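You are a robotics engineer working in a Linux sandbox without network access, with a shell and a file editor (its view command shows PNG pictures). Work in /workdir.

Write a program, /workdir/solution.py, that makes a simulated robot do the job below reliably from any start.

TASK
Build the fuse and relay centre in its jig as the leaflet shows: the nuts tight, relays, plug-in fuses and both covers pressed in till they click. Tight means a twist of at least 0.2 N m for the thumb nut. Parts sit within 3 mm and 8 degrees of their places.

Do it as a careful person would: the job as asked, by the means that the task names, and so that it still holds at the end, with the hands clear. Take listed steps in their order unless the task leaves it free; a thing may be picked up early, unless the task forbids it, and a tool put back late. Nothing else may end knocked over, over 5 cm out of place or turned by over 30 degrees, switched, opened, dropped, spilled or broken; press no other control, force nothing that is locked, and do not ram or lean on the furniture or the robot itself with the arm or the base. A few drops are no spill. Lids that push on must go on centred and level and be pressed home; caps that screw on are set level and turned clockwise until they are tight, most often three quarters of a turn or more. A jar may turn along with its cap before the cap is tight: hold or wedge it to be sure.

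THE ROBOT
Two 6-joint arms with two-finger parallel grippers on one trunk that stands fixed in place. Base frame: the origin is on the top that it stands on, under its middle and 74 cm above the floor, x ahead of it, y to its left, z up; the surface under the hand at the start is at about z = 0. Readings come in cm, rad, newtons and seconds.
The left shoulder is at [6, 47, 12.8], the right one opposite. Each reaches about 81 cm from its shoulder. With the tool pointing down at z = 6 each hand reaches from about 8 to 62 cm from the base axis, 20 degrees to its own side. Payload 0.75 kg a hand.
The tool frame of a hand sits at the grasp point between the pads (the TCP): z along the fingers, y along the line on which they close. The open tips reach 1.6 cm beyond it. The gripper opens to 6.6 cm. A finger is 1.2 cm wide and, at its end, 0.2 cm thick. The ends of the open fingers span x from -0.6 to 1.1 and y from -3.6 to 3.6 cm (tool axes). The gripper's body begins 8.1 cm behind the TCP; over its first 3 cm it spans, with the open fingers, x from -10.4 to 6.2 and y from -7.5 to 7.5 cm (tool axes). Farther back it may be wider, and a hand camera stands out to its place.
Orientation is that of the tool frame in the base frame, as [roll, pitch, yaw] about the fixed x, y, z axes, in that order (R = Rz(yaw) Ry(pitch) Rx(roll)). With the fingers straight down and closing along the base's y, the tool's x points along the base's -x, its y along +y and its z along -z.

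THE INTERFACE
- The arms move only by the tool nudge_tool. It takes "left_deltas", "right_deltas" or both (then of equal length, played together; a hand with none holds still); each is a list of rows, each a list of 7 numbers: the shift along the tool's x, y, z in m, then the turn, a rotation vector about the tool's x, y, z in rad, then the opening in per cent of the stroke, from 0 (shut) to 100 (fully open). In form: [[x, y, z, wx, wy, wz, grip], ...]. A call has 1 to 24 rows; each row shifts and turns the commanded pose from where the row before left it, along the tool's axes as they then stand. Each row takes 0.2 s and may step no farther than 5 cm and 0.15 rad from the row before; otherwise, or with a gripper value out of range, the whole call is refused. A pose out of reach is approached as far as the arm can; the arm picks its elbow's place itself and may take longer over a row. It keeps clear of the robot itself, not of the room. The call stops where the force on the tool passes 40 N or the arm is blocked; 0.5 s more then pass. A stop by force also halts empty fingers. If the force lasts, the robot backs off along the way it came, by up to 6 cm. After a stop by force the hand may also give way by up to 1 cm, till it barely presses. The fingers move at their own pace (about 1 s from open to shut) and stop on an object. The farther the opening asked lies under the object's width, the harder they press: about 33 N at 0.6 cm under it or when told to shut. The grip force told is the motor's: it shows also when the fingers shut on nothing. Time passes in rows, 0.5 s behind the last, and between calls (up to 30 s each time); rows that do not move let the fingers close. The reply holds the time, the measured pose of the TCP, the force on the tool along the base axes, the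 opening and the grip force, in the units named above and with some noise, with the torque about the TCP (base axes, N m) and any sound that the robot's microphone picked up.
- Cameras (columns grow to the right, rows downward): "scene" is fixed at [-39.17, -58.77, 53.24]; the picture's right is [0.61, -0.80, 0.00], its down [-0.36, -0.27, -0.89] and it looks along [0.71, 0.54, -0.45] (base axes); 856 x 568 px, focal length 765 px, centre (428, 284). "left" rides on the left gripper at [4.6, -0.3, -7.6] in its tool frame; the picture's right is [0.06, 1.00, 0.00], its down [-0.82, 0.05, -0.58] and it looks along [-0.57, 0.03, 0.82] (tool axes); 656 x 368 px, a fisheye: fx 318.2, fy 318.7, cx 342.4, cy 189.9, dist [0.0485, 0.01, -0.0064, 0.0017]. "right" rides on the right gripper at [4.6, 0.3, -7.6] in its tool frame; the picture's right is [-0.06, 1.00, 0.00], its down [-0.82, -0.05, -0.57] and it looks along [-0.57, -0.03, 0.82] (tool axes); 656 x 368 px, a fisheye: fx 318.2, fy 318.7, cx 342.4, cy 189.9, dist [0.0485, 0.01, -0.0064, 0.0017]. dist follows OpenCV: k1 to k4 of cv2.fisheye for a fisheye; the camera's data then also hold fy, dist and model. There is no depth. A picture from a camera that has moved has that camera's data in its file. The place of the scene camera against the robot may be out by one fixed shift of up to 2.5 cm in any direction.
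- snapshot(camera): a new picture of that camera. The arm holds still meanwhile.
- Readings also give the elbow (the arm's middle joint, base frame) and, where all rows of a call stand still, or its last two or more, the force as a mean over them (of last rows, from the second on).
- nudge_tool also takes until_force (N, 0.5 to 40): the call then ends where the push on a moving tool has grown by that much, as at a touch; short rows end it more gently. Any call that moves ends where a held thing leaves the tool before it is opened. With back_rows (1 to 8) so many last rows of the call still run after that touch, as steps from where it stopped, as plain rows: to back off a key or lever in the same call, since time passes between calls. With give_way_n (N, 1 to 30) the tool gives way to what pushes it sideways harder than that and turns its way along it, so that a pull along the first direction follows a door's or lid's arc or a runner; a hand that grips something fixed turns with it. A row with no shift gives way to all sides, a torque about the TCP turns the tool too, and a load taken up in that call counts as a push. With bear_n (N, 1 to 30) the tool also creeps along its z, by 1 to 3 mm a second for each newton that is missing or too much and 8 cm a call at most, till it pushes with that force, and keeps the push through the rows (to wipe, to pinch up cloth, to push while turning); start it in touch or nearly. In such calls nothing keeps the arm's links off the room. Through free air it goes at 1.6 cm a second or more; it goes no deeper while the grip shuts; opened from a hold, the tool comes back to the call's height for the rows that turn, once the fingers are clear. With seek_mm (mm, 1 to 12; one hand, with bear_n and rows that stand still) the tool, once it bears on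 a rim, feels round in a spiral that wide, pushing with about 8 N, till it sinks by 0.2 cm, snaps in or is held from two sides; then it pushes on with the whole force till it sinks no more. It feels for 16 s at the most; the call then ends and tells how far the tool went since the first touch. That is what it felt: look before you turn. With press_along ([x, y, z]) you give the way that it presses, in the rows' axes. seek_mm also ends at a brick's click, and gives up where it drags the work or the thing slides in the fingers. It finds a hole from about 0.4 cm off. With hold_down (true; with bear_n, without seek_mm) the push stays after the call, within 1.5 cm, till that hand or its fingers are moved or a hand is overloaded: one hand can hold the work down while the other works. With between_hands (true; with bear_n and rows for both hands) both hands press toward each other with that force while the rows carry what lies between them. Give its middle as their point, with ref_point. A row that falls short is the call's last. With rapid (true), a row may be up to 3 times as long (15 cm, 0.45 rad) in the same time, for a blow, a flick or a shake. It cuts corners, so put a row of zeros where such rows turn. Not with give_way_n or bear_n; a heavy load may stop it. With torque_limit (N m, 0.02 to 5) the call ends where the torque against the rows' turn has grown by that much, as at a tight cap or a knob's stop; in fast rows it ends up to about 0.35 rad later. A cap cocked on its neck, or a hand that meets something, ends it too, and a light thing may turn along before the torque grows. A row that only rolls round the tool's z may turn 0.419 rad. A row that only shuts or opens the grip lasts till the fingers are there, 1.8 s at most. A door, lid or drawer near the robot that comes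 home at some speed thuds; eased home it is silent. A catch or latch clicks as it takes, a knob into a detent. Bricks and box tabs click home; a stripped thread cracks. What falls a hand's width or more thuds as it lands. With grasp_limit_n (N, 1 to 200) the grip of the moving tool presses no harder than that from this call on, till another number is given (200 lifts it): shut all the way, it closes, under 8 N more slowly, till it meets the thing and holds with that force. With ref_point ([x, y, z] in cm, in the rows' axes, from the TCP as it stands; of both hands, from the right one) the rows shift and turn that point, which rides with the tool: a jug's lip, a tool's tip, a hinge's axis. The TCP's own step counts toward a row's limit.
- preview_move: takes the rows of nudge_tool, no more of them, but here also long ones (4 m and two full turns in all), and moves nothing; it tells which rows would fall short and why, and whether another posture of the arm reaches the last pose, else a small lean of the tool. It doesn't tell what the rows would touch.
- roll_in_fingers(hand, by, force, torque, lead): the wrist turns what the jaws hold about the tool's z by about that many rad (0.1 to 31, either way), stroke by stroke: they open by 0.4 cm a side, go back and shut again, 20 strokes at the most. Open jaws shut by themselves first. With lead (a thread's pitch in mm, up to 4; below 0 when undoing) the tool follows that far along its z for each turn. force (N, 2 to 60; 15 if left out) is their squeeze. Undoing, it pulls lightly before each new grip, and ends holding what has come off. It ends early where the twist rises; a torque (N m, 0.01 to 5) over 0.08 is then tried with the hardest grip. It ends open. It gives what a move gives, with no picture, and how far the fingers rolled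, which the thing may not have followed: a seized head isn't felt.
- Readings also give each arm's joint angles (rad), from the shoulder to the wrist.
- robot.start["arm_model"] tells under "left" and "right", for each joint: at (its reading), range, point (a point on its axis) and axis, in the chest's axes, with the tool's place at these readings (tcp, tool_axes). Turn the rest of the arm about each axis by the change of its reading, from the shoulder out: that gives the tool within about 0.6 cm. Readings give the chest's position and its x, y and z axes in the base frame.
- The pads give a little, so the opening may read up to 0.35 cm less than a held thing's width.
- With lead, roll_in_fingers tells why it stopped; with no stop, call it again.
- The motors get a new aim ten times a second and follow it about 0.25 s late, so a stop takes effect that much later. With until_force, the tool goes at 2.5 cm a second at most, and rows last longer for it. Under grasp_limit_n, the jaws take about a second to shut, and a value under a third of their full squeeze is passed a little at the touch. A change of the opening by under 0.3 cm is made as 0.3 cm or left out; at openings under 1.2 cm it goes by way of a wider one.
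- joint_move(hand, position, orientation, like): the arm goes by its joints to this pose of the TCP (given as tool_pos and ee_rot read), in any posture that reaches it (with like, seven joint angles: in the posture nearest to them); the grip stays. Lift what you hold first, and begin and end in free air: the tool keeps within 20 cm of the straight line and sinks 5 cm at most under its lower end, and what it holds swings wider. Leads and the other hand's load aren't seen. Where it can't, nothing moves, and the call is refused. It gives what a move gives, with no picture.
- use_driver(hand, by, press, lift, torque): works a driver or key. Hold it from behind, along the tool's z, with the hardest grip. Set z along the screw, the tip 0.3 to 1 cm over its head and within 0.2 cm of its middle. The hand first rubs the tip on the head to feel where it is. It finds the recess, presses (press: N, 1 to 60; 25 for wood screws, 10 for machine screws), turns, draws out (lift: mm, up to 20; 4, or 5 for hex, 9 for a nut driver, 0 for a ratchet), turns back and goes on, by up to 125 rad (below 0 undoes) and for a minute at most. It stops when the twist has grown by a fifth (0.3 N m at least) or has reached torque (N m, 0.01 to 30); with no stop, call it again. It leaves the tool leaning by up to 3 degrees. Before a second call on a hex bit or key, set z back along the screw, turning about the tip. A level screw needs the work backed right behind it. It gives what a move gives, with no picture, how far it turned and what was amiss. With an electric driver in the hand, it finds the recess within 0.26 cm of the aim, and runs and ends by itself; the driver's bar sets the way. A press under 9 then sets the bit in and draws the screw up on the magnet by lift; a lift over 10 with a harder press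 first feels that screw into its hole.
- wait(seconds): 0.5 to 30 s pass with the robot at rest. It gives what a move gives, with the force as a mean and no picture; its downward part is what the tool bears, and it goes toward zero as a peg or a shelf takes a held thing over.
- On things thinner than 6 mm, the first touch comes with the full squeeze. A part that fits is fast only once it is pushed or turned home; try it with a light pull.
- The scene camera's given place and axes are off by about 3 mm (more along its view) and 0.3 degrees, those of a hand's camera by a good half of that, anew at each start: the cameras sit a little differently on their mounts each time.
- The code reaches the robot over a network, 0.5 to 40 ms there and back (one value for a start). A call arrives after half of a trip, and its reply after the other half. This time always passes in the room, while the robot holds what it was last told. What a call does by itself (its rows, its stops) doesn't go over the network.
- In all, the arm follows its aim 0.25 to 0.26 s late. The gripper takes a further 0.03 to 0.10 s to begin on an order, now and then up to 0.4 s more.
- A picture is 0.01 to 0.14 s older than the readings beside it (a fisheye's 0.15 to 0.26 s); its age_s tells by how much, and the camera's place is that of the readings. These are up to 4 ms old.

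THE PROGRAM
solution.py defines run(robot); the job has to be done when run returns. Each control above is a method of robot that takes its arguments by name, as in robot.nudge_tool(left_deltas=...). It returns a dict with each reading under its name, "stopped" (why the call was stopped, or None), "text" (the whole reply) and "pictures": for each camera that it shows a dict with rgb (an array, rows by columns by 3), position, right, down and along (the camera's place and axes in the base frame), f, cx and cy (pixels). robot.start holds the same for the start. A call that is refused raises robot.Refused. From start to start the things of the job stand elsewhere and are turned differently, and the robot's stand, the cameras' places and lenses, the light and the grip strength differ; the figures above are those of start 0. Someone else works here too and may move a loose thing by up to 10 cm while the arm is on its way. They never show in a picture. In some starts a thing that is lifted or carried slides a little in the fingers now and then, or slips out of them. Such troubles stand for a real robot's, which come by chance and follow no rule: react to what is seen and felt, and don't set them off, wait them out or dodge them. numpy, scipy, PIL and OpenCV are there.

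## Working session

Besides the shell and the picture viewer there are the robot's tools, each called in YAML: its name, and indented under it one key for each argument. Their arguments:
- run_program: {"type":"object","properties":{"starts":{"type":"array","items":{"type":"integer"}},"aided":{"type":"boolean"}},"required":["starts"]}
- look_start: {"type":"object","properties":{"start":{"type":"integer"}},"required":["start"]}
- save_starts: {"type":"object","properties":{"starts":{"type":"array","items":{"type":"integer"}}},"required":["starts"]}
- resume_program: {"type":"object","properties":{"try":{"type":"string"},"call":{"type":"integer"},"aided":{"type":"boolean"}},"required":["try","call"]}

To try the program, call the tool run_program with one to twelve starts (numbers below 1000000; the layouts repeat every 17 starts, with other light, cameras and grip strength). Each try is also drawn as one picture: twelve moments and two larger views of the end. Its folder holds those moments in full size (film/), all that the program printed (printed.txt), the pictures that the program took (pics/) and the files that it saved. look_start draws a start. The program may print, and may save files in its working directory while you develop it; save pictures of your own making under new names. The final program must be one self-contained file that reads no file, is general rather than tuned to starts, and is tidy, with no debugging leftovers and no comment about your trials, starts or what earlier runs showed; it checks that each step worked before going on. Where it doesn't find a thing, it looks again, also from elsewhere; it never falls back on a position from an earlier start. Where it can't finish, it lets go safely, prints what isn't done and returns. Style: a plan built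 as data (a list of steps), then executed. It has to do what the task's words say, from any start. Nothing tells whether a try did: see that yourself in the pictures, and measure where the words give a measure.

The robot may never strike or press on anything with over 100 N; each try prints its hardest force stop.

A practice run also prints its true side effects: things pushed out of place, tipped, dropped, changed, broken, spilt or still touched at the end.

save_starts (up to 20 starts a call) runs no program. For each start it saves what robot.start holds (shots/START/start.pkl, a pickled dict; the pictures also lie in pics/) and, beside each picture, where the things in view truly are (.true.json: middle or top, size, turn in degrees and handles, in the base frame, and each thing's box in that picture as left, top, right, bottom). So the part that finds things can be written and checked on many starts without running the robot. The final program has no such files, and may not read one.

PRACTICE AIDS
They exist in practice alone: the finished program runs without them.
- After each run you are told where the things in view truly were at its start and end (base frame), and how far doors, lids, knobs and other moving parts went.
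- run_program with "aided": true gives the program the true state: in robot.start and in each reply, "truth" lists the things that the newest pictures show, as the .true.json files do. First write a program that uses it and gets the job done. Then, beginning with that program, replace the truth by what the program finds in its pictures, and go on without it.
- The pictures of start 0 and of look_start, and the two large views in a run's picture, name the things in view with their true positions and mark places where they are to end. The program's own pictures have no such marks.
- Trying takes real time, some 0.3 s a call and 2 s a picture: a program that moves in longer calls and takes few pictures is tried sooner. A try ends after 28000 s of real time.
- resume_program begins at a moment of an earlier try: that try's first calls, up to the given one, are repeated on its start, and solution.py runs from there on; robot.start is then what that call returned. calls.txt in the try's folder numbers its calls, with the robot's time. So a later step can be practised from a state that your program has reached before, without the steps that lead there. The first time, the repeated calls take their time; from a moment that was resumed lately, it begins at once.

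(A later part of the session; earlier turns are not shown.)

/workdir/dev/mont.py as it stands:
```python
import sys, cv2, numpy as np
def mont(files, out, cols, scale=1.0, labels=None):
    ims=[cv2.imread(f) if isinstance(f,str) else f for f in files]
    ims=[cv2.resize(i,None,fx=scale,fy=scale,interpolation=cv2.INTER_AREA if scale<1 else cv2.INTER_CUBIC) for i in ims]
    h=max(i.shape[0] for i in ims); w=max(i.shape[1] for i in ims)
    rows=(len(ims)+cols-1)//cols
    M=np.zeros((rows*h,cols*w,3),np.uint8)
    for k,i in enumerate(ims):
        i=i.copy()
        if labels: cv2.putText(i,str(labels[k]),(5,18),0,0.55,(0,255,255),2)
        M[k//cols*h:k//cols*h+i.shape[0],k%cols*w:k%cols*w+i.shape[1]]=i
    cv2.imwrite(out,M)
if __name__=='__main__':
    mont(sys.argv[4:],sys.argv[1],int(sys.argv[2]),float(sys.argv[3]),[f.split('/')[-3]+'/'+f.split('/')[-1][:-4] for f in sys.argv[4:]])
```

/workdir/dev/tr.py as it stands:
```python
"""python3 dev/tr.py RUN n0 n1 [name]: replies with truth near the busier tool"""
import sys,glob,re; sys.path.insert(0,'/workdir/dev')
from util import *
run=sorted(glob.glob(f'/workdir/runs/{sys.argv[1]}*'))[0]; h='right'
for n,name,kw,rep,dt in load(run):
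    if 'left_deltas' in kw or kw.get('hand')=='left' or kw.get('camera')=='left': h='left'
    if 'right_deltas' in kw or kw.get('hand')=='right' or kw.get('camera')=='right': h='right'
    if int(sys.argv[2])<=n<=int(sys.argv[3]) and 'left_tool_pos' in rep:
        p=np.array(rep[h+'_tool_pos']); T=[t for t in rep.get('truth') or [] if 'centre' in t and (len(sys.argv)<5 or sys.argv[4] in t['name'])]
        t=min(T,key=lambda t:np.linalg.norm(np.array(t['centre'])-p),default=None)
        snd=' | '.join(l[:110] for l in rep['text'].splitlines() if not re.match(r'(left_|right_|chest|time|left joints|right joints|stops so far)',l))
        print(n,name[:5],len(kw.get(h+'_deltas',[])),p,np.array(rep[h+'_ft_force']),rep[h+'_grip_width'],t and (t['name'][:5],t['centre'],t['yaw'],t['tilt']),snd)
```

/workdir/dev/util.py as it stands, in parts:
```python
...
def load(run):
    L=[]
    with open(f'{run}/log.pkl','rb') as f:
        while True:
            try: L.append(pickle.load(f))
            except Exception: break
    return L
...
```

View /workdir/runs/036_start25/film.png

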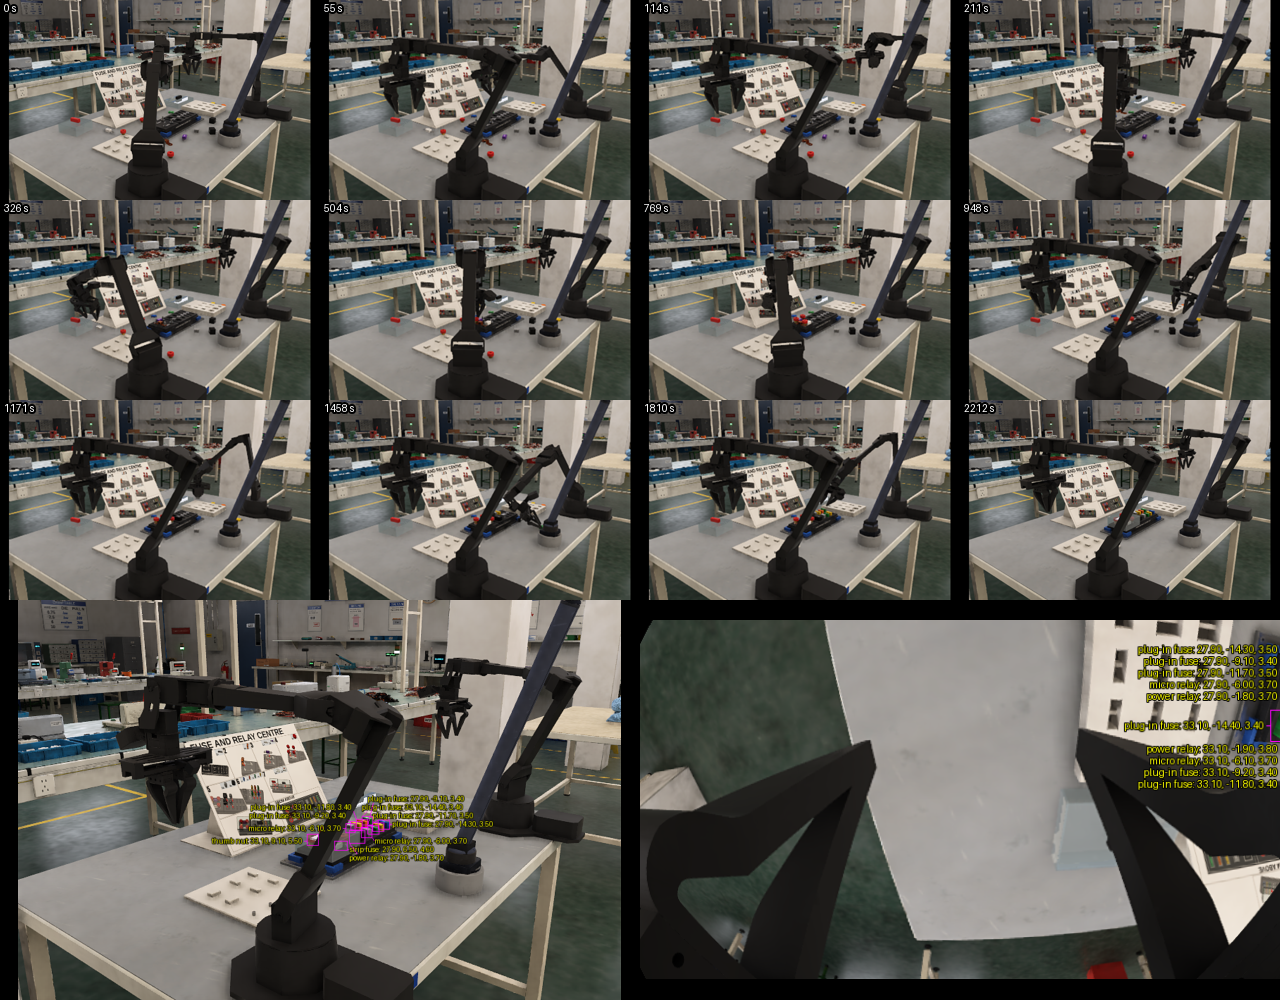

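```bash
cd /workdir; for d in runs/036_start{14,15,16,17,19,20,21,28,29} runs/034_start{1,5,6,9,10}; do echo "== $d"; awk '/CKPT stud cover/{f=1} f' $d/log.txt | grep -E "seated|measure|touch|pressed|CKPT so" | sed -E 's/ +/ /g; s/stopped in row.*limit//; s/\(the readings.*//; s/score.*//; s/heard: //' | cut -c1-95 | tr '\n' '|' ; echo; done; awk '$1>=1565' runs/036_start25/log.txt | grep -E "pressed" | cut -c1-60,120-135
```

```text
== runs/036_start14
1424 seated [0.05 0.15 0.08] [ 1.6 -2. 5.9]|1429 measure stud cover [-0.02 -0.05 0.1 ] angle 0.7 |1438 touch [ 0.03 0.12 -0.15] [ 1.9 -2.3 15.3]|1442 pressed [ 0.08 0.09 -0.06] [-1.6 1.1 10.2] ['snap'] None|1444 CKPT socket cover t=1853 cpu=81 real=3010|1492 seated [-0.08 -0.01 0.13] [1.9 3.9 8.2]|1497 measure socket cover [ 0.08 0.04 -0. ] angle 0.7 |1506 touch [-0.02 -0.08 -0.01] [-1. 0.9 9.6]|1508 pressed [-0.01 -0.1 0.08] [-1.7 0.6 8.7] ['snap'] None|
== runs/036_start15
1528 seated [0.01 0.18 0.18] [ 1. -1.5 2.1]|1533 measure stud cover [-0.02 0. 0.21] angle 0.8 |1542 touch [ 0.05 0.05 -0.25] [ 1.9 -3.5 17.1]|1547 pressed [ 0.08 0.02 -0.15] [ 0.5 -3.1 11.8] ['snap'] None|1549 CKPT socket cover t=1992 cpu=90 real=2998|1584 seated [ 0.07 -0.07 0.03] [-0.2 1.4 5.9]|1589 measure socket cover [-0.06 0.01 0.12] angle 0.2 |1598 touch [ 0.06 -0.13 -0.04] [-1.4 2.3 13.9]|1603 pressed [ 0.1 -0.12 0.05] [-2.1 0.3 9.9] ['snap'] None|
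== runs/036_start16
1516 seated [0.02 0.1 0.05] [ 0.3 -0.7 1.4]|1521 measure stud cover [-0.03 -0.06 0.17] angle 0.7 |1530 touch [ 0. 0.11 -0.12] [-0.5 0.7 17.3]|1533 pressed [ 0.12 0.05 -0.03] [-3.1 1.8 14.7] ['snap'] None|1535 CKPT socket cover t=2012 cpu=79 real=3163|1576 seated [ 0.03 -0.06 -0.02] [ 0.7 -0.1 1.7]|1581 measure socket cover [-0.09 0.11 0.12] angle 0.3 |1591 touch [-0.1 -0.05 -0.09] [ 2.4 -2.9 15.7]|1595 pressed [-0.09 -0.1 0.01] [-0.6 2. 10. ] ['snap'] None|
== runs/036_start17
1560 seated [-0.05 0.12 0.2 ] [-0.2 -2.2 3.5]|1565 measure stud cover [0.03 0.03 0.2 ] angle 1.1 |1574 touch [ 0.01 0.07 -0.17] [-2. 0.9 16.8]|1578 pressed [ 0.07 0.02 -0.07] [-2.5 2.6 11.2] ['snap'] None|1580 CKPT socket cover t=2091 cpu=99 real=3208|1601 TROUBLE socket cover stopped in row 5 (right hand): the held thing left the tool; the comm|1659 seated [-0.07 -0.12 0.01] [2.2 0.9 6.2]|1664 measure socket cover [0.05 0.06 0.12] angle 0.4 |1673 touch [-0.04 -0.07 -0.09] [ 1.2 4.6 14. ]|1678 pressed [ 0. -0.03 0.01] [2.1 7. 9.9] ['snap'] None|
== runs/036_start19
1499 seated [0. 0.11 0.18] [-1.4 1.4 3.8]|1504 measure stud cover [-0. -0.01 0.17] angle 0.8 |1513 touch [-0.01 0.05 -0.2 ] [-1.4 0.1 11.4]|1516 pressed [ 0.03 0.01 -0.08] [-2.4 1.6 12.1] ['snap'] None|1518 CKPT socket cover t=1945 cpu=89 real=3059|1554 seated [-0. -0.07 0.07] [1.9 3.6 4.1]|1559 measure socket cover [0.01 0.03 0.08] angle 0.4 |1568 touch [-0.07 -0.08 -0.06] [ 3.8 2.1 13.6]|1570 pressed [-0.05 -0.05 0.05] [ 4.8 2.9 16. ] ['snap'] None|
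== runs/036_start20
1413 seated [-0.06 0.12 0.24] [ 1.6 -5.1 13.7]|1418 measure stud cover [-0.01 -0.01 0.17] angle 0.5 |1427 touch [ 0.02 0.17 -0.15] [ 0.2 -3.5 18.2]|1432 pressed [ 0.07 0.1 -0.04] [-3.1 1.8 6.5] ['snap'] None|1434 CKPT socket cover t=1885 cpu=75 real=2989|1470 seated [-0.03 -0.05 0.05] [ 2.3 0.8 10.1]|1475 measure socket cover [ 0.03 -0.03 0.08] angle 0.4 |1484 touch [-0.15 0.06 -0.07] [ 0.8 3.3 15.5]|1489 pressed [-0.1 0.11 0.04] [-1.7 -4.6 8.3] ['snap'] None|
== runs/036_start21
3070 seated [-0.04 0.28 -0.02] [ 4.9 -10.9 3.2]|3075 measure stud cover [-0.01 0.01 0.19] angle 0.7 |3084 touch [-0.09 0.05 -0.22] [ 3.5 -3.8 16.6]|3089 pressed [-0.09 0.02 -0.1 ] [0.4 1.3 8.6] ['snap'] None|3091 CKPT socket cover t=4386 cpu=433 real=5363|3127 seated [ 0.01 -0.14 0.04] [-0.9 -0.3 5.8]|3132 measure socket cover [-0.05 0.06 0.08] angle 0.3 |3141 touch [ 0.06 -0.16 -0.03] [-1.6 -0.8 11.8]|3145 pressed [ 0.08 -0.12 0.11] [-1.3 1.8 12.9] ['snap'] None|
== runs/036_start28
1425 seated [-0.02 0.1 0.03] [ 0.7 -0.9 1.8]|1430 measure stud cover [ 0.01 -0.05 0.17] angle 0.2 |1439 touch [ 0.12 0.08 -0.2 ] [ 1. -3.7 16.1]|1443 pressed [ 0.18 0.04 -0.11] [-7.3 11.6 5.2] ['snap'] None|1445 CKPT socket cover t=1863 cpu=87 real=2953|1480 seated [ 0. -0.01 0.02] [ 0.5 1.3 10.4]|1485 measure socket cover [0.01 0.03 0.06] angle 0.5 |1494 touch [-0.01 0. -0.05] [-0.8 -0.8 16.1]|1497 pressed [0.03 0.01 0.03] [-2.7 -3.6 11.6] ['snap'] None|
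== runs/036_start29
1629 seated [-0.06 0.18 0. ] [ 1.7 -4.9 2.5]|1634 measure stud cover [ 0. -0.08 0.17] angle 0.5 |1643 touch [-0.1 -0.01 -0.14] [ 1.3 -2.5 15.5]|1646 pressed [-0.04 -0.07 -0.07] [ 1.4 -1. 16.2] ['snap'] None|1648 CKPT socket cover t=2193 cpu=89 real=3448|1684 seated [-0.06 -0.1 0.01] [-2.5 -4.1 -1.3]|1689 measure socket cover [-0.02 0.1 0.14] angle 0.6 |1698 touch [-0.08 -0.09 -0.09] [ 2.1 3.2 17. ]|1703 pressed [-0.06 -0.04 0.01] [ 3.5 4.2 10.9] ['snap'] None|
== runs/034_start1
1889 seated [-0.07 0.16 0.02] [-0.8 -1.4 2.2]|1894 measure stud cover [0.03 0. 0.15] angle 0.9 |1903 touch [-0.05 0.11 -0.17] [ 1.8 -4.3 12.4]|1905 pressed [ 0.01 0.13 -0.06] [-1.1 -1.4 11.3] ['snap'] None|1907 CKPT socket cover t=2449 cpu=193 real=4203|1942 seated [-0.04 -0.03 0.05] [0.2 2. 6.9]|1947 measure socket cover [-0.02 0.02 0.04] angle 0.7 |1956 touch [-0.02 -0.03 -0.03] [-0.3 0.4 10.2]|1959 pressed [-0. 0.01 0.09] [-2.2 -1.5 11.6] ['snap'] None|
== runs/034_start5
1577 seated [-0.03 0.19 0.18] [ 0.9 -2.1 9.4]|1582 measure stud cover [-0.04 0.06 0.21] angle 0.5 |1591 touch [-0.09 0.1 -0.2 ] [ 1.1 -0.2 15.7]|1593 pressed [-0.02 -0.01 -0.13] [-3.7 4. 10.1] ['snap'] None|1595 CKPT socket cover t=2070 cpu=99 real=3821|1635 seated [-0.04 -0.08 0.07] [1.7 3. 7. ]|1640 measure socket cover [0.04 0.04 0.04] angle 0.6 |1649 touch [-0.15 -0.01 -0.05] [ 2.1 5.7 14.5]|1654 pressed [-0.16 -0. 0.06] [ 3.1 8. 14.1] ['snap'] None|
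== runs/034_start6
1622 seated [-0. 0.14 -0.01] [ 2.1 -3.2 1.6]|1627 measure stud cover [-0.02 -0.05 0.13] angle 0.2 |1636 touch [ 0.1 0.06 -0.14] [ 2.9 -4.3 15.5]|1638 pressed [ 0.1 0.02 -0.06] [-3.3 6. 7.1] ['snap'] None|1640 CKPT socket cover t=2042 cpu=99 real=3786|1662 TROUBLE socket cover stopped in row 1 (right hand): the held thing left the tool; the comm|1720 seated [ 0.01 -0.08 0.06] [0.6 2.3 4.8]|1725 measure socket cover [0.02 0.06 0.06] angle 0.2 |1734 touch [-0.11 -0. 0. ] [ 0.7 -1.5 14.8]|1737 pressed [-0.1 0.06 0.1 ] [-0.3 -3.7 10.8] ['snap'] None|
== runs/034_start9
1456 seated [-0.03 0.06 0.14] [ 2.7 -0.8 2.8]|1461 measure stud cover [-0.06 -0.04 0.25] angle 1.5 |1470 touch [-0.08 0.11 -0.09] [-0.8 0.1 15.1]|1473 pressed [0. 0.07 0.02] [-4.1 3.8 9.1] ['snap'] None|1475 CKPT socket cover t=1852 cpu=88 real=3460|1510 seated [ 0.05 -0.09 -0.04] [ 0.7 -0.9 4.6]|1515 measure socket cover [-0.08 0.01 0.04] angle 0.5 |1524 touch [-0.09 0.03 0. ] [ 3. 5. 14.7]|1528 pressed [-0.06 0.08 0.13] [-1.4 -3. 8.2] ['snap'] None|
== runs/034_start10
1516 seated [-0.06 0.19 0.1 ] [ 1.6 -3.9 2.9]|1521 measure stud cover [-0. 0.01 0.14] angle 0.3 |1530 touch [-0.11 0.05 -0.18] [ 2.7 -3.7 17.3]|1534 pressed [-0.08 0.04 -0.08] [ 1.8 -0.1 8.2] ['snap'] None|1536 CKPT socket cover t=1963 cpu=89 real=3701|1572 seated [-0.02 -0.1 -0. ] [-1. 0.9 11.3]|1577 measure socket cover [0.04 0.02 0.08] angle 0.6 |1586 touch [-0.05 -0.03 -0.04] [ 1.6 1.5 16.3]|1590 pressed [0. 0.03 0.08] [-3.2 -6.7 5.2] ['snap'] None|
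1579    pressed [ 0.06  0.08 -0.14] [ 1.4 -0.3  5.2] [] stoplimit at 48 N (t
1599    pressed [ 0.04  0.04 -0.16] [ 1.7 -3.5  4.9] [] stoplimit at 49 N (t
1620    pressed [ 0.01  0.05 -0.18] [ 1.  -3.4  5.1] [] stoplimit at 51 N (t
1641    pressed [-0.12 -0.05 -0.15] [ 0.9 -2.6  3.7] [] stoplimit at 51 N (t
1661    pressed [-0.01  0.01 -0.17] [ 1.2 -1.1  5.7] [] stoplimit at 48 N (t
1681    pressed [-0.02  0.01 -0.16] [ 1.6 -3.4  3.8] [] stoplimit at 40 N (t
1702    pressed [-0.08  0.02 -0.14] [ 2.  -2.6  4.6] [] stoplimit at 47 N (t
1721    pressed [ 0.08  0.01 -0.14] [ 1.7 -3.5  4.5] [] stoplimit at 51 N (t
1741    pressed [ 0.05  0.11 -0.14] [ 0.9 -2.8  4.1] [] stoplimit at 50 N (t
1760    pressed [ 0.05  0.02 -0.15] [ 0.9 -1.6  4.4] [] stoplimit at 47 N (t
```

```bash
cd /workdir; cat > dev/heard.py <<'E'
import sys; sys.path.insert(0,'/workdir/dev')
from util import *
r=sys.argv[1]; n0,n1=int(sys.argv[2]),int(sys.argv[3])
for n,name,kw,rep,dt in load('/workdir/runs/'+r):
    if n0<=n<=n1:
        h=[l for l in rep.get('text','').splitlines() if l.startswith('heard')]
        if h or rep.get('stopped'): print(n,name,h,(rep.get('stopped') or '')[:90])
E
python3 dev/heard.py 036_start25 600 1525; python3 dev/tr.py 036_start25 1473 1499 | cut -c1-200
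```

```text
705 nudge_tool [] stopped in row 6 (left hand): the torque grew by the amount asked; the commanded pose is n
795 nudge_tool ['heard: snap'] 
854 nudge_tool ['heard: snap'] 
940 nudge_tool ['heard: snap'] 
1001 nudge_tool ['heard: snap'] stopped in row 2 (right hand): the force on the tool passed its limit at 40 N (the reading
1059 nudge_tool ['heard: snap'] 
1146 nudge_tool ['heard: snap'] stopped in row 2 (right hand): the force on the tool passed its limit at 40 N (the reading
1229 nudge_tool ['heard: snap'] 
1310 nudge_tool ['heard: snap'] 
1372 nudge_tool ['heard: snap'] 
1435 nudge_tool ['heard: snap'] stopped in row 12 (right hand): it sank and bears again, or is held from two sides; the co
1492 nudge_tool ['heard: snap'] 
1498 nudge_tool [] stopped in row 2 (left hand): the force on the tool passed its limit at 41 N (the readings
1518 nudge_tool [] stopped in row 2 (left hand): the force on the tool passed its limit at 48 N (the readings
1474 nudge 1 [30.69  6.8  10.22] [-0.1 -1.   2.5] 1.52 ('thumb', [33.0, 9.1, 5.5], -52.0, 0) 
1475 nudge 1 [30.69  6.72 10.08] [ 1.  -0.3  1.2] 1.52 ('thumb', [33.0, 9.1, 5.5], -52.0, 0) 
1476 nudge 1 [30.72  6.69  9.96] [ 0.  -0.6  1.5] 1.52 ('thumb', [33.0, 9.1, 5.5], -52.0, 0) 
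1477 nudge 1 [30.71  6.68  9.49] [ 0.9 -1.   1.6] 1.52 ('thumb', [33.0, 9.1, 5.5], -52.0, 0) 
1478 nudge 1 [30.7   6.67  9.32] [ 0.7 -0.7  1.7] 1.52 ('thumb', [33.0, 9.1, 5.5], -52.0, 0) 
1479 nudge 1 [30.7   6.69  9.28] [-0.4 -0.3  1.9] 2.24 ('thumb', [33.0, 9.1, 5.5], -52.0, 0) 
1480 nudge 2 [30.84  6.65 12.37] [-0.2 -1.3 -4.7] 2.24 ('thumb', [33.0, 9.1, 5.5], -52.0, 0) 
1481 nudge 1 [30.95  6.76 12.58] [ 1.8 -1.8 -2.2] 6.6 ('thumb', [33.0, 9.1, 5.5], -52.0, 0) 
1482 wait 0 [30.96  6.74 12.62] [ 2.  -1.2 -1.8] 6.6 ('thumb', [33.0, 9.1, 5.5], -52.0, 0) 
1484 nudge 3 [30.86  6.78 13.85] [-4.7  7.3 -1.9] 0.49 ('thumb', [33.0, 9.1, 5.5], -52.0, 0) 
1485 wait 0 [30.9   6.75 13.87] [-4.5  7.9 -2. ] 0.49 ('thumb', [33.0, 9.1, 5.5], -52.0, 0) 
1487 nudge 1 [30.7   6.47 12.72] [ 1.8 -0.9  3.1] 0.49 ('thumb', [33.0, 4.0, 5.5], 156.0, 0) 
1488 nudge 1 [30.62  6.53 12.09] [ 1.1 -1.9  2.3] 0.49 ('thumb', [33.0, 4.0, 5.5], 156.0, 0) 
1489 nudge 1 [30.55  6.52 11.51] [ 0.7 -1.   2. ] 0.49 ('thumb', [33.0, 4.0, 5.5], 156.0, 0) 
1490 nudge 1 [30.7   6.6  11.08] [ 0.  -0.8  2.7] 0.49 ('thumb', [33.0, 9.1, 5.5], -52.0, 0) 
1491 nudge 1 [30.68  6.57 10.82] [-1.8  3.4  4.3] 0.49 ('thumb', [33.0, 9.1, 5.5], -52.0, 0) 
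1492 nudge 3 [30.68  6.56 10.71] [ 1.  -0.2 16.4] 0.49 ('thumb', [33.0, 9.1, 5.5], -52.0, 0) heard: snap
1493 nudge 2 [30.68  6.57 10.71] [-1.8  3.3 18.1] 0.49 ('thumb', [33.0, 9.1, 5.5], -52.0, 0) 
1494 nudge 2 [30.68  6.57 10.71] [-3.1  5.6 18.3] 0.49 ('thumb', [33.0, 9.1, 5.5], -52.0, 0) 
1495 nudge 2 [30.68  6.57 10.71] [-0.4  1.4 26.1] 0.49 ('thumb', [33.0, 9.1, 5.5], -52.0, 0) 
1496 nudge 2 [30.68  6.58 10.71] [-1.3  2.8 28.5] 0.49 ('thumb', [33.0, 9.1, 5.5], -52.0, 0) 
1497 nudge 2 [30.68  6.58 10.71] [ 0.9  0.1 38.8] 0.49 ('thumb', [33.0, 9.1, 5.5], -52.0, 0) 
1498 nudge 2 [30.68  6.57 10.71] [ 1.9 -2.3  4.9] 0.49 ('thumb', [33.0, 9.1, 5.5], -52.0, 0) stopped in row 2 (left hand): the force on the tool passed its limit at 41 N (the readings are from after t
1499 joint 0 [30.67  6.63 10.73] [-1.3  2.2 -1.8] 0.49 ('thumb', [33.0, 9.1, 5.5], -52.0, 0) 
```

```bash
cd /workdir; awk '$1>=1075 && $1<=1108' runs/036_start24/log.txt | cut -c1-170; python3 dev/tr.py 036_start24 1085 1104 | cut -c1-250; cat dev/tr.py; python3 - <<'E'
import sys; sys.path.insert(0,'/workdir/dev')
from util import *
for r,ns in (('036_start24',(1096,1100)),('036_start13',(1125,1139,1154)),('036_start15',(164,168)),('036_start21',(118,2699))):
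  for n,name,kw,rep,dt in load('/workdir/runs/'+r):
    if n in ns: print(r,n,[l for l in rep['text'].splitlines() if 'reach' in l][0][:260], len(list(kw.values())[0]))
E
```

```text
1079    touch [-0.06  0.03  0.11] [-0.2  0.7  6.8]
1080    press 7 [-0.06  0.02  0.13] [-1.2 -1.2 13.6] []
1081    press 14 [-0.05  0.07  0.16] [-1.6 -2.1 14.1] []
1082    press 21 [-0.07  0.07  0.19] [ 0.6  0.  19.8] []
1083    press 28 [-0.08  0.06  0.2 ] [ 2.2  2.1 23.4] []
1084    press 35 [-0.08  0.06  0.21] [-0.1 -0.4 25.2] []
1085    press 42 [-0.09  0.12  0.67] [ 4.1  3.7 25.2] ['heard: snap']
1086    pressed [-0.09  0.12  0.65] [1.2 3.6 7.1] ['heard: snap'] None
1088 CKPT 30 A fuse, near row t=1404 cpu=68 real=2312
1094   examine 30 A fuse 2 [ 17.41 -39.12   0.34] up [-1.    0.01  0.  ] score 0.62 doubt 0.69 odd 0.00
1094   push 30 A fuse [-1.2  6.9  0. ]
1096   TROUBLE 30 A fuse, near row the arm fell short
1099   push 30 A fuse [-1.2  6.9  0. ]
1100   TROUBLE 30 A fuse, near row the arm fell short
1103   push 30 A fuse [-1.2  6.9  0. ]
1104   TROUBLE 30 A fuse, near row the arm fell short
1107   push 30 A fuse [-1.2  6.9  0. ]
1108   TROUBLE 30 A fuse, near row the arm fell short
1085 nudge 2 [ 33.02 -14.48   6.9 ] [ 4.1  3.7 25.2] 1.82 ('plug-', [33.0, -14.2, 3.4], -90.0, 2) heard: snap
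1086 nudge 2 [ 33.02 -14.48   6.92] [1.2 3.6 7.1] 1.82 ('plug-', [33.0, -14.2, 3.4], -90.0, 2) 
1087 nudge 2 [ 32.91 -14.65   9.95] [-0.9 -0.9 -3.7] 1.82 ('plug-', [33.0, -14.2, 3.4], -90.0, 0) 
1088 wait 0 [ 32.9  -14.64  10.04] [-0.7  0.8 -3.2] 1.82 ('plug-', [33.0, -14.2, 3.4], -90.0, 0) 
1089 nudge 9 [ 17.96 -37.62   7.42] [ 3.2  3.  -0.6] 6.57 ('plug-', [19.1, -22.8, 0.5], 174.0, 90) 
1090 wait 0 [ 17.83 -37.73   7.42] [ 5.1  2.8 -1.3] 6.57 ('plug-', [19.1, -22.8, 0.5], 174.0, 90) 
1092 nudge 2 [ 19.14 -37.     6.57] [-4.2 -2.7  0.2] 6.57 ('plug-', [17.0, -39.4, 0.5], -91.0, 90) 
1093 wait 0 [ 19.18 -36.95   6.52] [-3.8 -1.7 -0.6] 6.57 ('plug-', [17.0, -39.4, 0.5], -91.0, 90) 
1095 nudge 1 [ 19.23 -36.91   6.54] [-2.8 -1.5 -0.9] 0.0 ('plug-', [17.0, -39.4, 0.5], -91.0, 90) 
1096 nudge 5 [ 17.3  -40.3    5.01] [ 4.5  3.5 -1.7] 0.0 ('plug-', [17.0, -39.4, 0.5], -91.0, 90) right hand out of reach, approached as far as the arm can: row 5 (row 5: the arm would meet the robot's body; 
1097 wait 0 [ 17.29 -40.32   5.01] [ 5.2  3.1 -0.8] 0.0 ('plug-', [17.0, -39.4, 0.5], -91.0, 90) 
1098 joint 0 [ 17.28 -40.32   5.01] [ 0.9  0.2 -1.9] 0.0 ('plug-', [17.0, -39.4, 0.5], -91.0, 90) 
1099 nudge 2 [ 17.27 -40.18   7.96] [ 1.  -1.3 -3.7] 0.0 ('plug-', [17.0, -39.4, 0.5], -91.0, 90) 
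1100 nudge 1 [ 17.47 -40.4    6.49] [1.  1.1 3.3] 0.0 ('plug-', [17.0, -39.4, 0.5], -91.0, 90) right hand out of reach, approached as far as the arm can: row 1 (row 1: the arm would meet the robot's body; 
1101 wait 0 [ 17.45 -40.44   6.42] [ 0.7 -0.4  3.5] 0.0 ('plug-', [17.0, -39.4, 0.5], -91.0, 90) 
1102 joint 0 [ 17.44 -40.44   6.42] [-1.9 -2.6 -1.1] 0.0 ('plug-', [17.0, -39.4, 0.5], -91.0, 90) 
1103 nudge 3 [ 17.25 -40.38   9.32] [ 0.4 -0.1 -4.4] 0.0 ('plug-', [17.0, -39.4, 0.5], -91.0, 90) 
1104 nudge 2 [ 17.46 -40.59   6.44] [0.4 0.8 2.9] 0.0 ('plug-', [17.0, -39.4, 0.5], -91.0, 90) right hand out of reach, approached as far as the arm can: row 2 (row 2: the arm would meet the robot's body; 
"""python3 dev/tr.py RUN n0 n1 [name]: replies with truth near the busier tool"""
import sys,glob,re; sys.path.insert(0,'/workdir/dev')
from util import *
run=sorted(glob.glob(f'/workdir/runs/{sys.argv[1]}*'))[0]; h='right'
for n,name,kw,rep,dt in load(run):
    if 'left_deltas' in kw or kw.get('hand')=='left' or kw.get('camera')=='left': h='left'
    if 'right_deltas' in kw or kw.get('hand')=='right' or kw.get('camera')=='right': h='right'
    if int(sys.argv[2])<=n<=int(sys.argv[3]) and 'left_tool_pos' in rep:
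        p=np.array(rep[h+'_tool_pos']); T=[t for t in rep.get('truth') or [] if 'centre' in t and (len(sys.argv)<5 or sys.argv[4] in t['name'])]
        t=min(T,key=lambda t:np.linalg.norm(np.array(t['centre'])-p),default=None)
        snd=' | '.join(l[:110] for l in rep['text'].splitlines() if not re.match(r'(left_|right_|chest|time|left joints|right joints|stops so far)',l))
        print(n,name[:5],len(kw.get(h+'_deltas',[])),p,np.array(rep[h+'_ft_force']),rep[h+'_grip_width'],t and (t['name'][:5],t['centre'],t['yaw'],t['tilt']),snd)
036_start24 1096 right hand out of reach, approached as far as the arm can: row 5 (row 5: the arm would meet the robot's body; short by 0.3 cm and 0.052 rad) 5
036_start24 1100 right hand out of reach, approached as far as the arm can: row 1 (row 1: the arm would meet the robot's body; short by 1.7 cm and 0.035 rad) 1
036_start13 1125 right hand out of reach, approached as far as the arm can: row 1 (row 1: the arm would meet the robot's body; short by 0.7 cm and 0.017 rad) 1
036_start13 1139 right hand out of reach, approached as far as the arm can: row 1 (row 1: the arm would meet the robot's body; short by 0.6 cm and 0.017 rad) 1
036_start13 1154 right hand out of reach, approached as far as the arm can: row 1 (row 1: the arm would meet the robot's body; short by 0.5 cm and 0.017 rad) 1
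036_start15 164 left hand out of reach, approached as far as the arm can: row 23 (row 23: the arm would meet the robot's body; short by 0.2 cm and 0.14 rad) 23
036_start15 168 left hand out of reach, approached as far as the arm can: row 1 (row 1: the arm would meet the robot's body; short by 0.3 cm and 0.017 rad) 2
036_start21 118 left hand out of reach, approached as far as the arm can: row 14 (row 14: the arm would meet the robot's body; short by 0.6 cm and 0.0 rad) 14
036_start21 2699 right hand out of reach, approached as far as the arm can: row 1 (row 1: the arm would meet the robot's body; short by 0.8 cm and 0.0 rad) 1
```

```bash
cd /workdir; grep -E "stock" runs/036_start13/log.txt | awk '$1<130' | cut -c1-100; awk '$1>=1275 && $1<=1705' runs/036_start13/log.txt | grep -E "stock 40|examine|TROUBLE|move|last look|CKPT" | cut -c1-150; echo; grep -E "stock 100|examine 100" runs/036_start21/log.txt | cut -c1-130 | head -30
```

```text
 109   stock stud cover [45.5 26.7  2.3] score 0.37
 109   stock socket cover [ 61.4 -38.3   1.8] score 0.40
 109   stock 30 A fuse [ 41.5 -20.7   0.6] merit 0.96 score 0.71
 109   stock 30 A fuse [40.4 -7.6  0.8] merit 0.96 score 0.73
 109   stock thumb nut [42.9  5.1  1.6] merit 0.95 score 0.87
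 109   stock thumb nut [11.9 -7.2  1.3] merit 0.94 score 0.85
 109   stock 40 A fuse [ 38.3 -25.9   0.7] merit 0.94 score 0.67
 109   stock 150 A strip fuse [13.6 13.5  1.4] merit 0.92 score 0.58
 109   stock thumb nut [37.9 15.8  1.7] merit 0.92 score 0.79
 109   stock 60 A fuse [ 30.8 -28.4   0.6] merit 0.91 score 0.70
 109   stock thumb nut [18.4 -5.3  1.4] merit 0.90 score 0.83
 109   stock power relay [ 26.  -50.3   1.3] merit 0.89 score 0.73
 109   stock 20 A fuse [ 13.7 -35.5   0.6] merit 0.89 score 0.69
 109   stock 20 A fuse [ 28.6 -56.7   0.6] merit 0.89 score 0.71
 109   stock busbar [19.4  6.   0.7] merit 0.83 score 0.63
 109   stock micro relay [ 14.7 -14.1   0.9] merit 0.77 score 0.53
 109   stock micro relay [  8.7 -22.2   0.7] merit 0.73 score 0.58
 109   stock 100 A strip fuse [60.4 22.1  0.8] merit 0.71 score 0.75
 109   stock power relay [ 23.2 -38.    3.2] merit 0.68 score 0.77
1288   examine 30 A fuse 2 [ 40.92 -18.58   0.45] up [-1.   -0.02  0.  ] score 0.71 doubt 0.48 odd 0.00
1288   move True right cost 1.63 tilts 45 45 width 2.9 [ 28.  -15.5   5.6]
1292    last look 0.01 (was 0.71) seen 69 [-0.02 -0.   -0.  ]
1292   TROUBLE 30 A fuse, near row it is no longer where it was
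1300   examine 30 A fuse 2 [ 40.93 -18.53   0.45] up [-1.    0.   -0.02] score 0.55 doubt 0.47 odd 0.00
1300   move True right cost 2.62 tilts 46 45 width 2.9 [ 28.  -15.5   5.6]
1303    last look 0.01 (was 0.55) seen 70 [-0.01 -0.   -0.  ]
1306   TROUBLE 30 A fuse, near row something is in the way
1314   examine 30 A fuse 2 [ 40.92 -18.55   0.48] up [-1.    0.   -0.01] score 0.54 doubt 0.68 odd 0.00
1314   move False right cost 2.64 tilts 1 0 width 2.9 [ 10.4 -13.8   1.7]
1317    last look 0.55 (was 0.54) seen 91 [ 0.06 -0.01  0.07]
1339   move True right cost 2.08 tilts 46 45 width 2.9 [ 28.  -15.5   5.6]
1342    last look 0.67 (was 0.59) seen 70 [ 0.04  0.04 -0.03]
1375 CKPT 40 A fuse, far row t=1808 cpu=111 real=2598
1381   examine 40 A fuse 2 [ 38.26 -26.38   0.38] up [-1.    0.06  0.04] score 0.07 doubt 0.98 odd 0.01
1546   TROUBLE 40 A fuse, far row it was not found
1701   TROUBLE 40 A fuse, far row it was not found

1688   stock 100 A strip fuse [13.5 31.2  1.1] merit 0.69 score 0.63
1696   examine 100 A strip fuse 2 [13.46 31.08  0.75] up [0.   0.05 1.  ] score 0.73 doubt 0.63 odd 0.00
```

```bash
cd /workdir; cat dev/show.py; ls runs/036_start13/im | awk -F_ '$1>=1280 && $1<=1400' | tr '\n' ' '; python3 dev/show.py 036_start13 3 0.62 1284 1288 1292 1303 1311 1317 1378 1381 1384
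```

```text
"""python3 dev/show.py RUN cols scale n... : the pictures taken at or just before these calls"""
import sys; sys.path.insert(0,'/workdir/dev')
from util import *
import glob
run=sorted(glob.glob(f'/workdir/runs/{sys.argv[1]}*'))[0]; cols=int(sys.argv[2]); sc=float(sys.argv[3])
al=sorted(glob.glob(f'{run}/im/*.png'))
fs=[[f for f in al if int(os.path.basename(f)[:4])<=int(n)][-1] for n in sys.argv[4:]]
mont([gam(cv2.imread(f),0.7)[::-1,::-1].copy() for f in fs],'/workdir/tmp/m.png',cols,sc,[os.path.basename(f)[:-4] for f in fs])
1282_right.png 1285_right.png 1288_right.png 1292_right.png 1297_right.png 1300_right.png 1303_right.png 1311_right.png 1314_right.png 1317_right.png 1327_right.png 1330_right.png 1339_right.png 1342_right.png 1352_right.png 1356_right.png 1363_right.png 1374_right.png 1378_right.png 1381_right.png 1384_right.png 1387_right.png 1390_right.png 1393_right.png 1396_right.png 1399_right.png 
```

View /workdir/tmp/m.png

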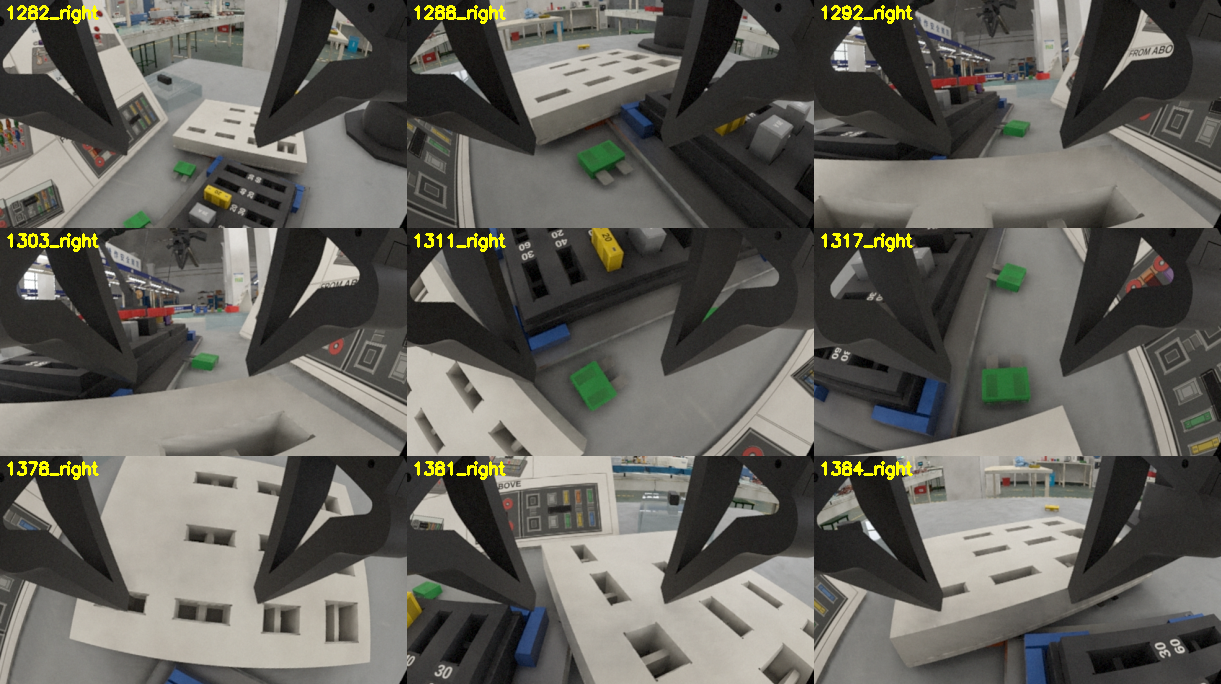

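```bash
cd /workdir; python3 - <<'E'
import sys; sys.path.insert(0,'/workdir/dev')
from util import *
last={}
for n,name,kw,rep,dt in load('/workdir/runs/036_start13'):
    if n>1400: break
    for t in rep.get('truth') or []:
        if 'centre' in t and 'plug-in' in t['name'] and t['centre'][1]<-18 and t['centre'][0]>28 and t['centre'][1]>-30:
            k=(tuple(t['centre']),t['yaw'],t['tilt'])
            if k not in last: last[k]=n; print(n,name,k,rep.get('right_tool_pos'))
E
awk '$1>=1105 && $1<=1275' runs/036_start13/log.txt | grep -vE "press|box|in hand" | cut -c1-150;  ls runs/036_start13/im | awk -F_ '$1>=700 && $1<=1280' | tr '\n' ' ' | sed 's/_right.png//g'
```

```text
0 start ((41.6, -20.0, 0.5), 76.0, 90) [29.67, -42.52, 27.89]
0 start ((38.0, -26.3, 0.5), -119.0, 90) [29.67, -42.52, 27.89]
0 start ((30.6, -27.8, 0.5), 114.0, 90) [29.67, -42.52, 27.89]
797 nudge_tool ((40.2, -24.3, 0.5), -29.0, 90) [33.25, -6.04, 10.39]
797 nudge_tool ((30.6, -27.8, 0.5), -97.0, 90) [33.25, -6.04, 10.39]
1267 nudge_tool ((40.2, -24.3, 0.5), -84.0, 90) [44.23, -21.83, 5.26]
1267 nudge_tool ((30.6, -27.8, 0.5), -67.0, 92) [44.23, -21.83, 5.26]
1298 nudge_tool ((40.2, -24.3, 0.5), -78.0, 90) [41.07, -21.5, 4.9]
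1299 wait ((40.2, -24.3, 0.5), -50.0, 90) [41.07, -21.5, 4.89]
1299 wait ((30.6, -27.8, 0.5), -67.0, 91) [41.07, -21.5, 4.89]
1300 snapshot ((40.2, -24.3, 0.5), -48.0, 90) None
1301 nudge_tool ((40.2, -24.3, 0.5), -70.0, 89) [39.87, -19.15, 3.66]
1306 nudge_tool ((40.3, -24.3, 0.5), -65.0, 89) [40.32, -18.99, 2.99]
1306 nudge_tool ((30.6, -27.8, 0.5), 123.0, 90) [40.32, -18.99, 2.99]
1307 wait ((40.3, -24.3, 0.5), -64.0, 89) [40.37, -19.0, 2.97]
1308 nudge_tool ((40.3, -24.3, 0.5), -75.0, 89) [40.67, -19.28, 5.72]
1308 nudge_tool ((30.6, -27.8, 0.5), 113.0, 90) [40.67, -19.28, 5.72]
1313 wait ((40.3, -24.3, 0.5), -84.0, 90) [40.92, -21.42, 4.77]
1315 nudge_tool ((30.6, -27.8, 0.5), 112.0, 90) [41.06, -18.2, 4.89]
1113 CKPT 20 A fuse, far row t=1474 cpu=82 real=2176
1119   examine 20 A fuse 2 [ 13.78 -35.49   0.45] up [-1.   -0.01 -0.03] score 0.65 doubt 0.68 odd 0.00
1119   move False right cost 2.44 tilts 17 15 width 2.9 [ 11.2 -13.3   1.5]
1122    last look 0.67 (was 0.65) seen 95 [ 0.01 -0.03  0.05]
1125   TROUBLE 20 A fuse, far row the arm fell short
1134   examine 20 A fuse 2 [ 13.79 -35.49   0.46] up [-1.   -0.   -0.01] score 0.65 doubt 0.71 odd 0.00
1134   move False right cost 2.85 tilts 16 15 width 2.9 [ 11.2 -13.3   1.5]
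1137    last look 0.71 (was 0.65) seen 95 [-0.02 -0.03  0.05]
1139   TROUBLE 20 A fuse, far row the arm fell short
1148   examine 20 A fuse 2 [ 13.79 -35.48   0.42] up [-1.    0.01 -0.01] score 0.64 doubt 0.70 odd 0.00
1148   push 20 A fuse [-0.7  3.9  0. ]
1152    last look 0.54 (was 0.64) seen 68 [-0.02 -0.02  0.01]
1154   TROUBLE 20 A fuse, far row the arm fell short
1163   examine 20 A fuse 2 [ 13.79 -35.5    0.44] up [-1.    0.02 -0.02] score 0.66 doubt 0.70 odd 0.00
1163   push 20 A fuse [-0.7  3.9  0. ]
1167    last look 0.67 (was 0.66) seen 59 [0.03 0.01 0.05]
1173    at grip [ 0.05  0.11 -0.09] [0.9 1.  2.5]
1174    pushed [-0.08  0.   -0.17] [-1.8 -6.3  4.7]
1182   examine 20 A fuse 2 [ 13.25 -32.01   0.5 ] up [-1.    0.01  0.02] score 0.67 doubt 0.57 odd 0.00
1182   move False right cost 2.26 tilts 14 15 width 2.9 [ 11.2 -13.3   1.5]
1186    last look 0.74 (was 0.67) seen 95 [-0.02 -0.06  0.04]
1192    at grip [-0.07 -0.04 -0.03] [0.4 0.3 3.2]
1193    shut 2.79 2.9
1203    put down [-0.03  0.01 -0.18] [ 1.3  1.5 11.3]
1208    lies 0.69
1208   move True right cost 1.97 tilts 45 45 width 2.9 [ 33.2 -15.5   5.6]
1212    last look 0.75 (was 0.69) seen 71 [ 0.05  0.06 -0.03]
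1218    at grip [-0.06  0.13 -0.03] [0.7 1.7 2.4]
1219    shut 2.79 2.9
1233    over its place [-0.04  0.06 -0.39] [ 0.3  0.3 -0.4]
1237    entered [-0.18  0.01 -0.08] [ 0.1 -2.6  8.5]
1239    felt [ 0.01 -0.04  0.13] [ 0.7 -0.7  1.3] None []
1239    seated [ 0.01 -0.04  0.13] [ 0.7 -0.7  1.3]
1244    measure 20 A fuse, far row [-0.02 -0.07  0.43] angle 0.8 score 0.79 seen 33
1254    touch [ 0.05 -0.02  0.12] [-2.4 -1.9  5.7]
1260 CKPT 30 A fuse, near row t=1647 cpu=93 real=2398
1266   examine 30 A fuse 2 [ 40.89 -20.8    0.99] up [-0.9   0.44 -0.02] score 0.13 doubt 0.00 odd 0.00
1269   examine 30 A fuse 3 [ 40.88 -19.26   5.1 ] up [-0.95 -0.31 -0.02] score 0.09 doubt 0.97 odd 2.26
1273   examine 30 A fuse 4 [ 40.79 -19.27   5.38] up [-0.16 -0.01 -0.99] score 0.19 doubt 0.26 odd 2.33
0704_left.png 0710_left.png 0721_left.png 0724_left.png 0780 0783 0786 0796 0799 0806 0817 0820 0839 0842 0845 0855 0859 0868 0871 0881 0885 0892 0903 0907 0925 0928 0931 0934 0937 0940 0943 0946 0949 0959 0962 0971 0974 0984 0988 0995 1006 1010 1028 1031 1034 1044 1047 1056 1060 1070 1074 1081 1092 1096 1116 1119 1122 1131 1134 1137 1145 1148 1152 1160 1163 1167 1179 1182 1186 1196 1199 1208 1212 1222 1226 1233 1244 1248 1263 1266 1269 1273 1276 1279 
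```

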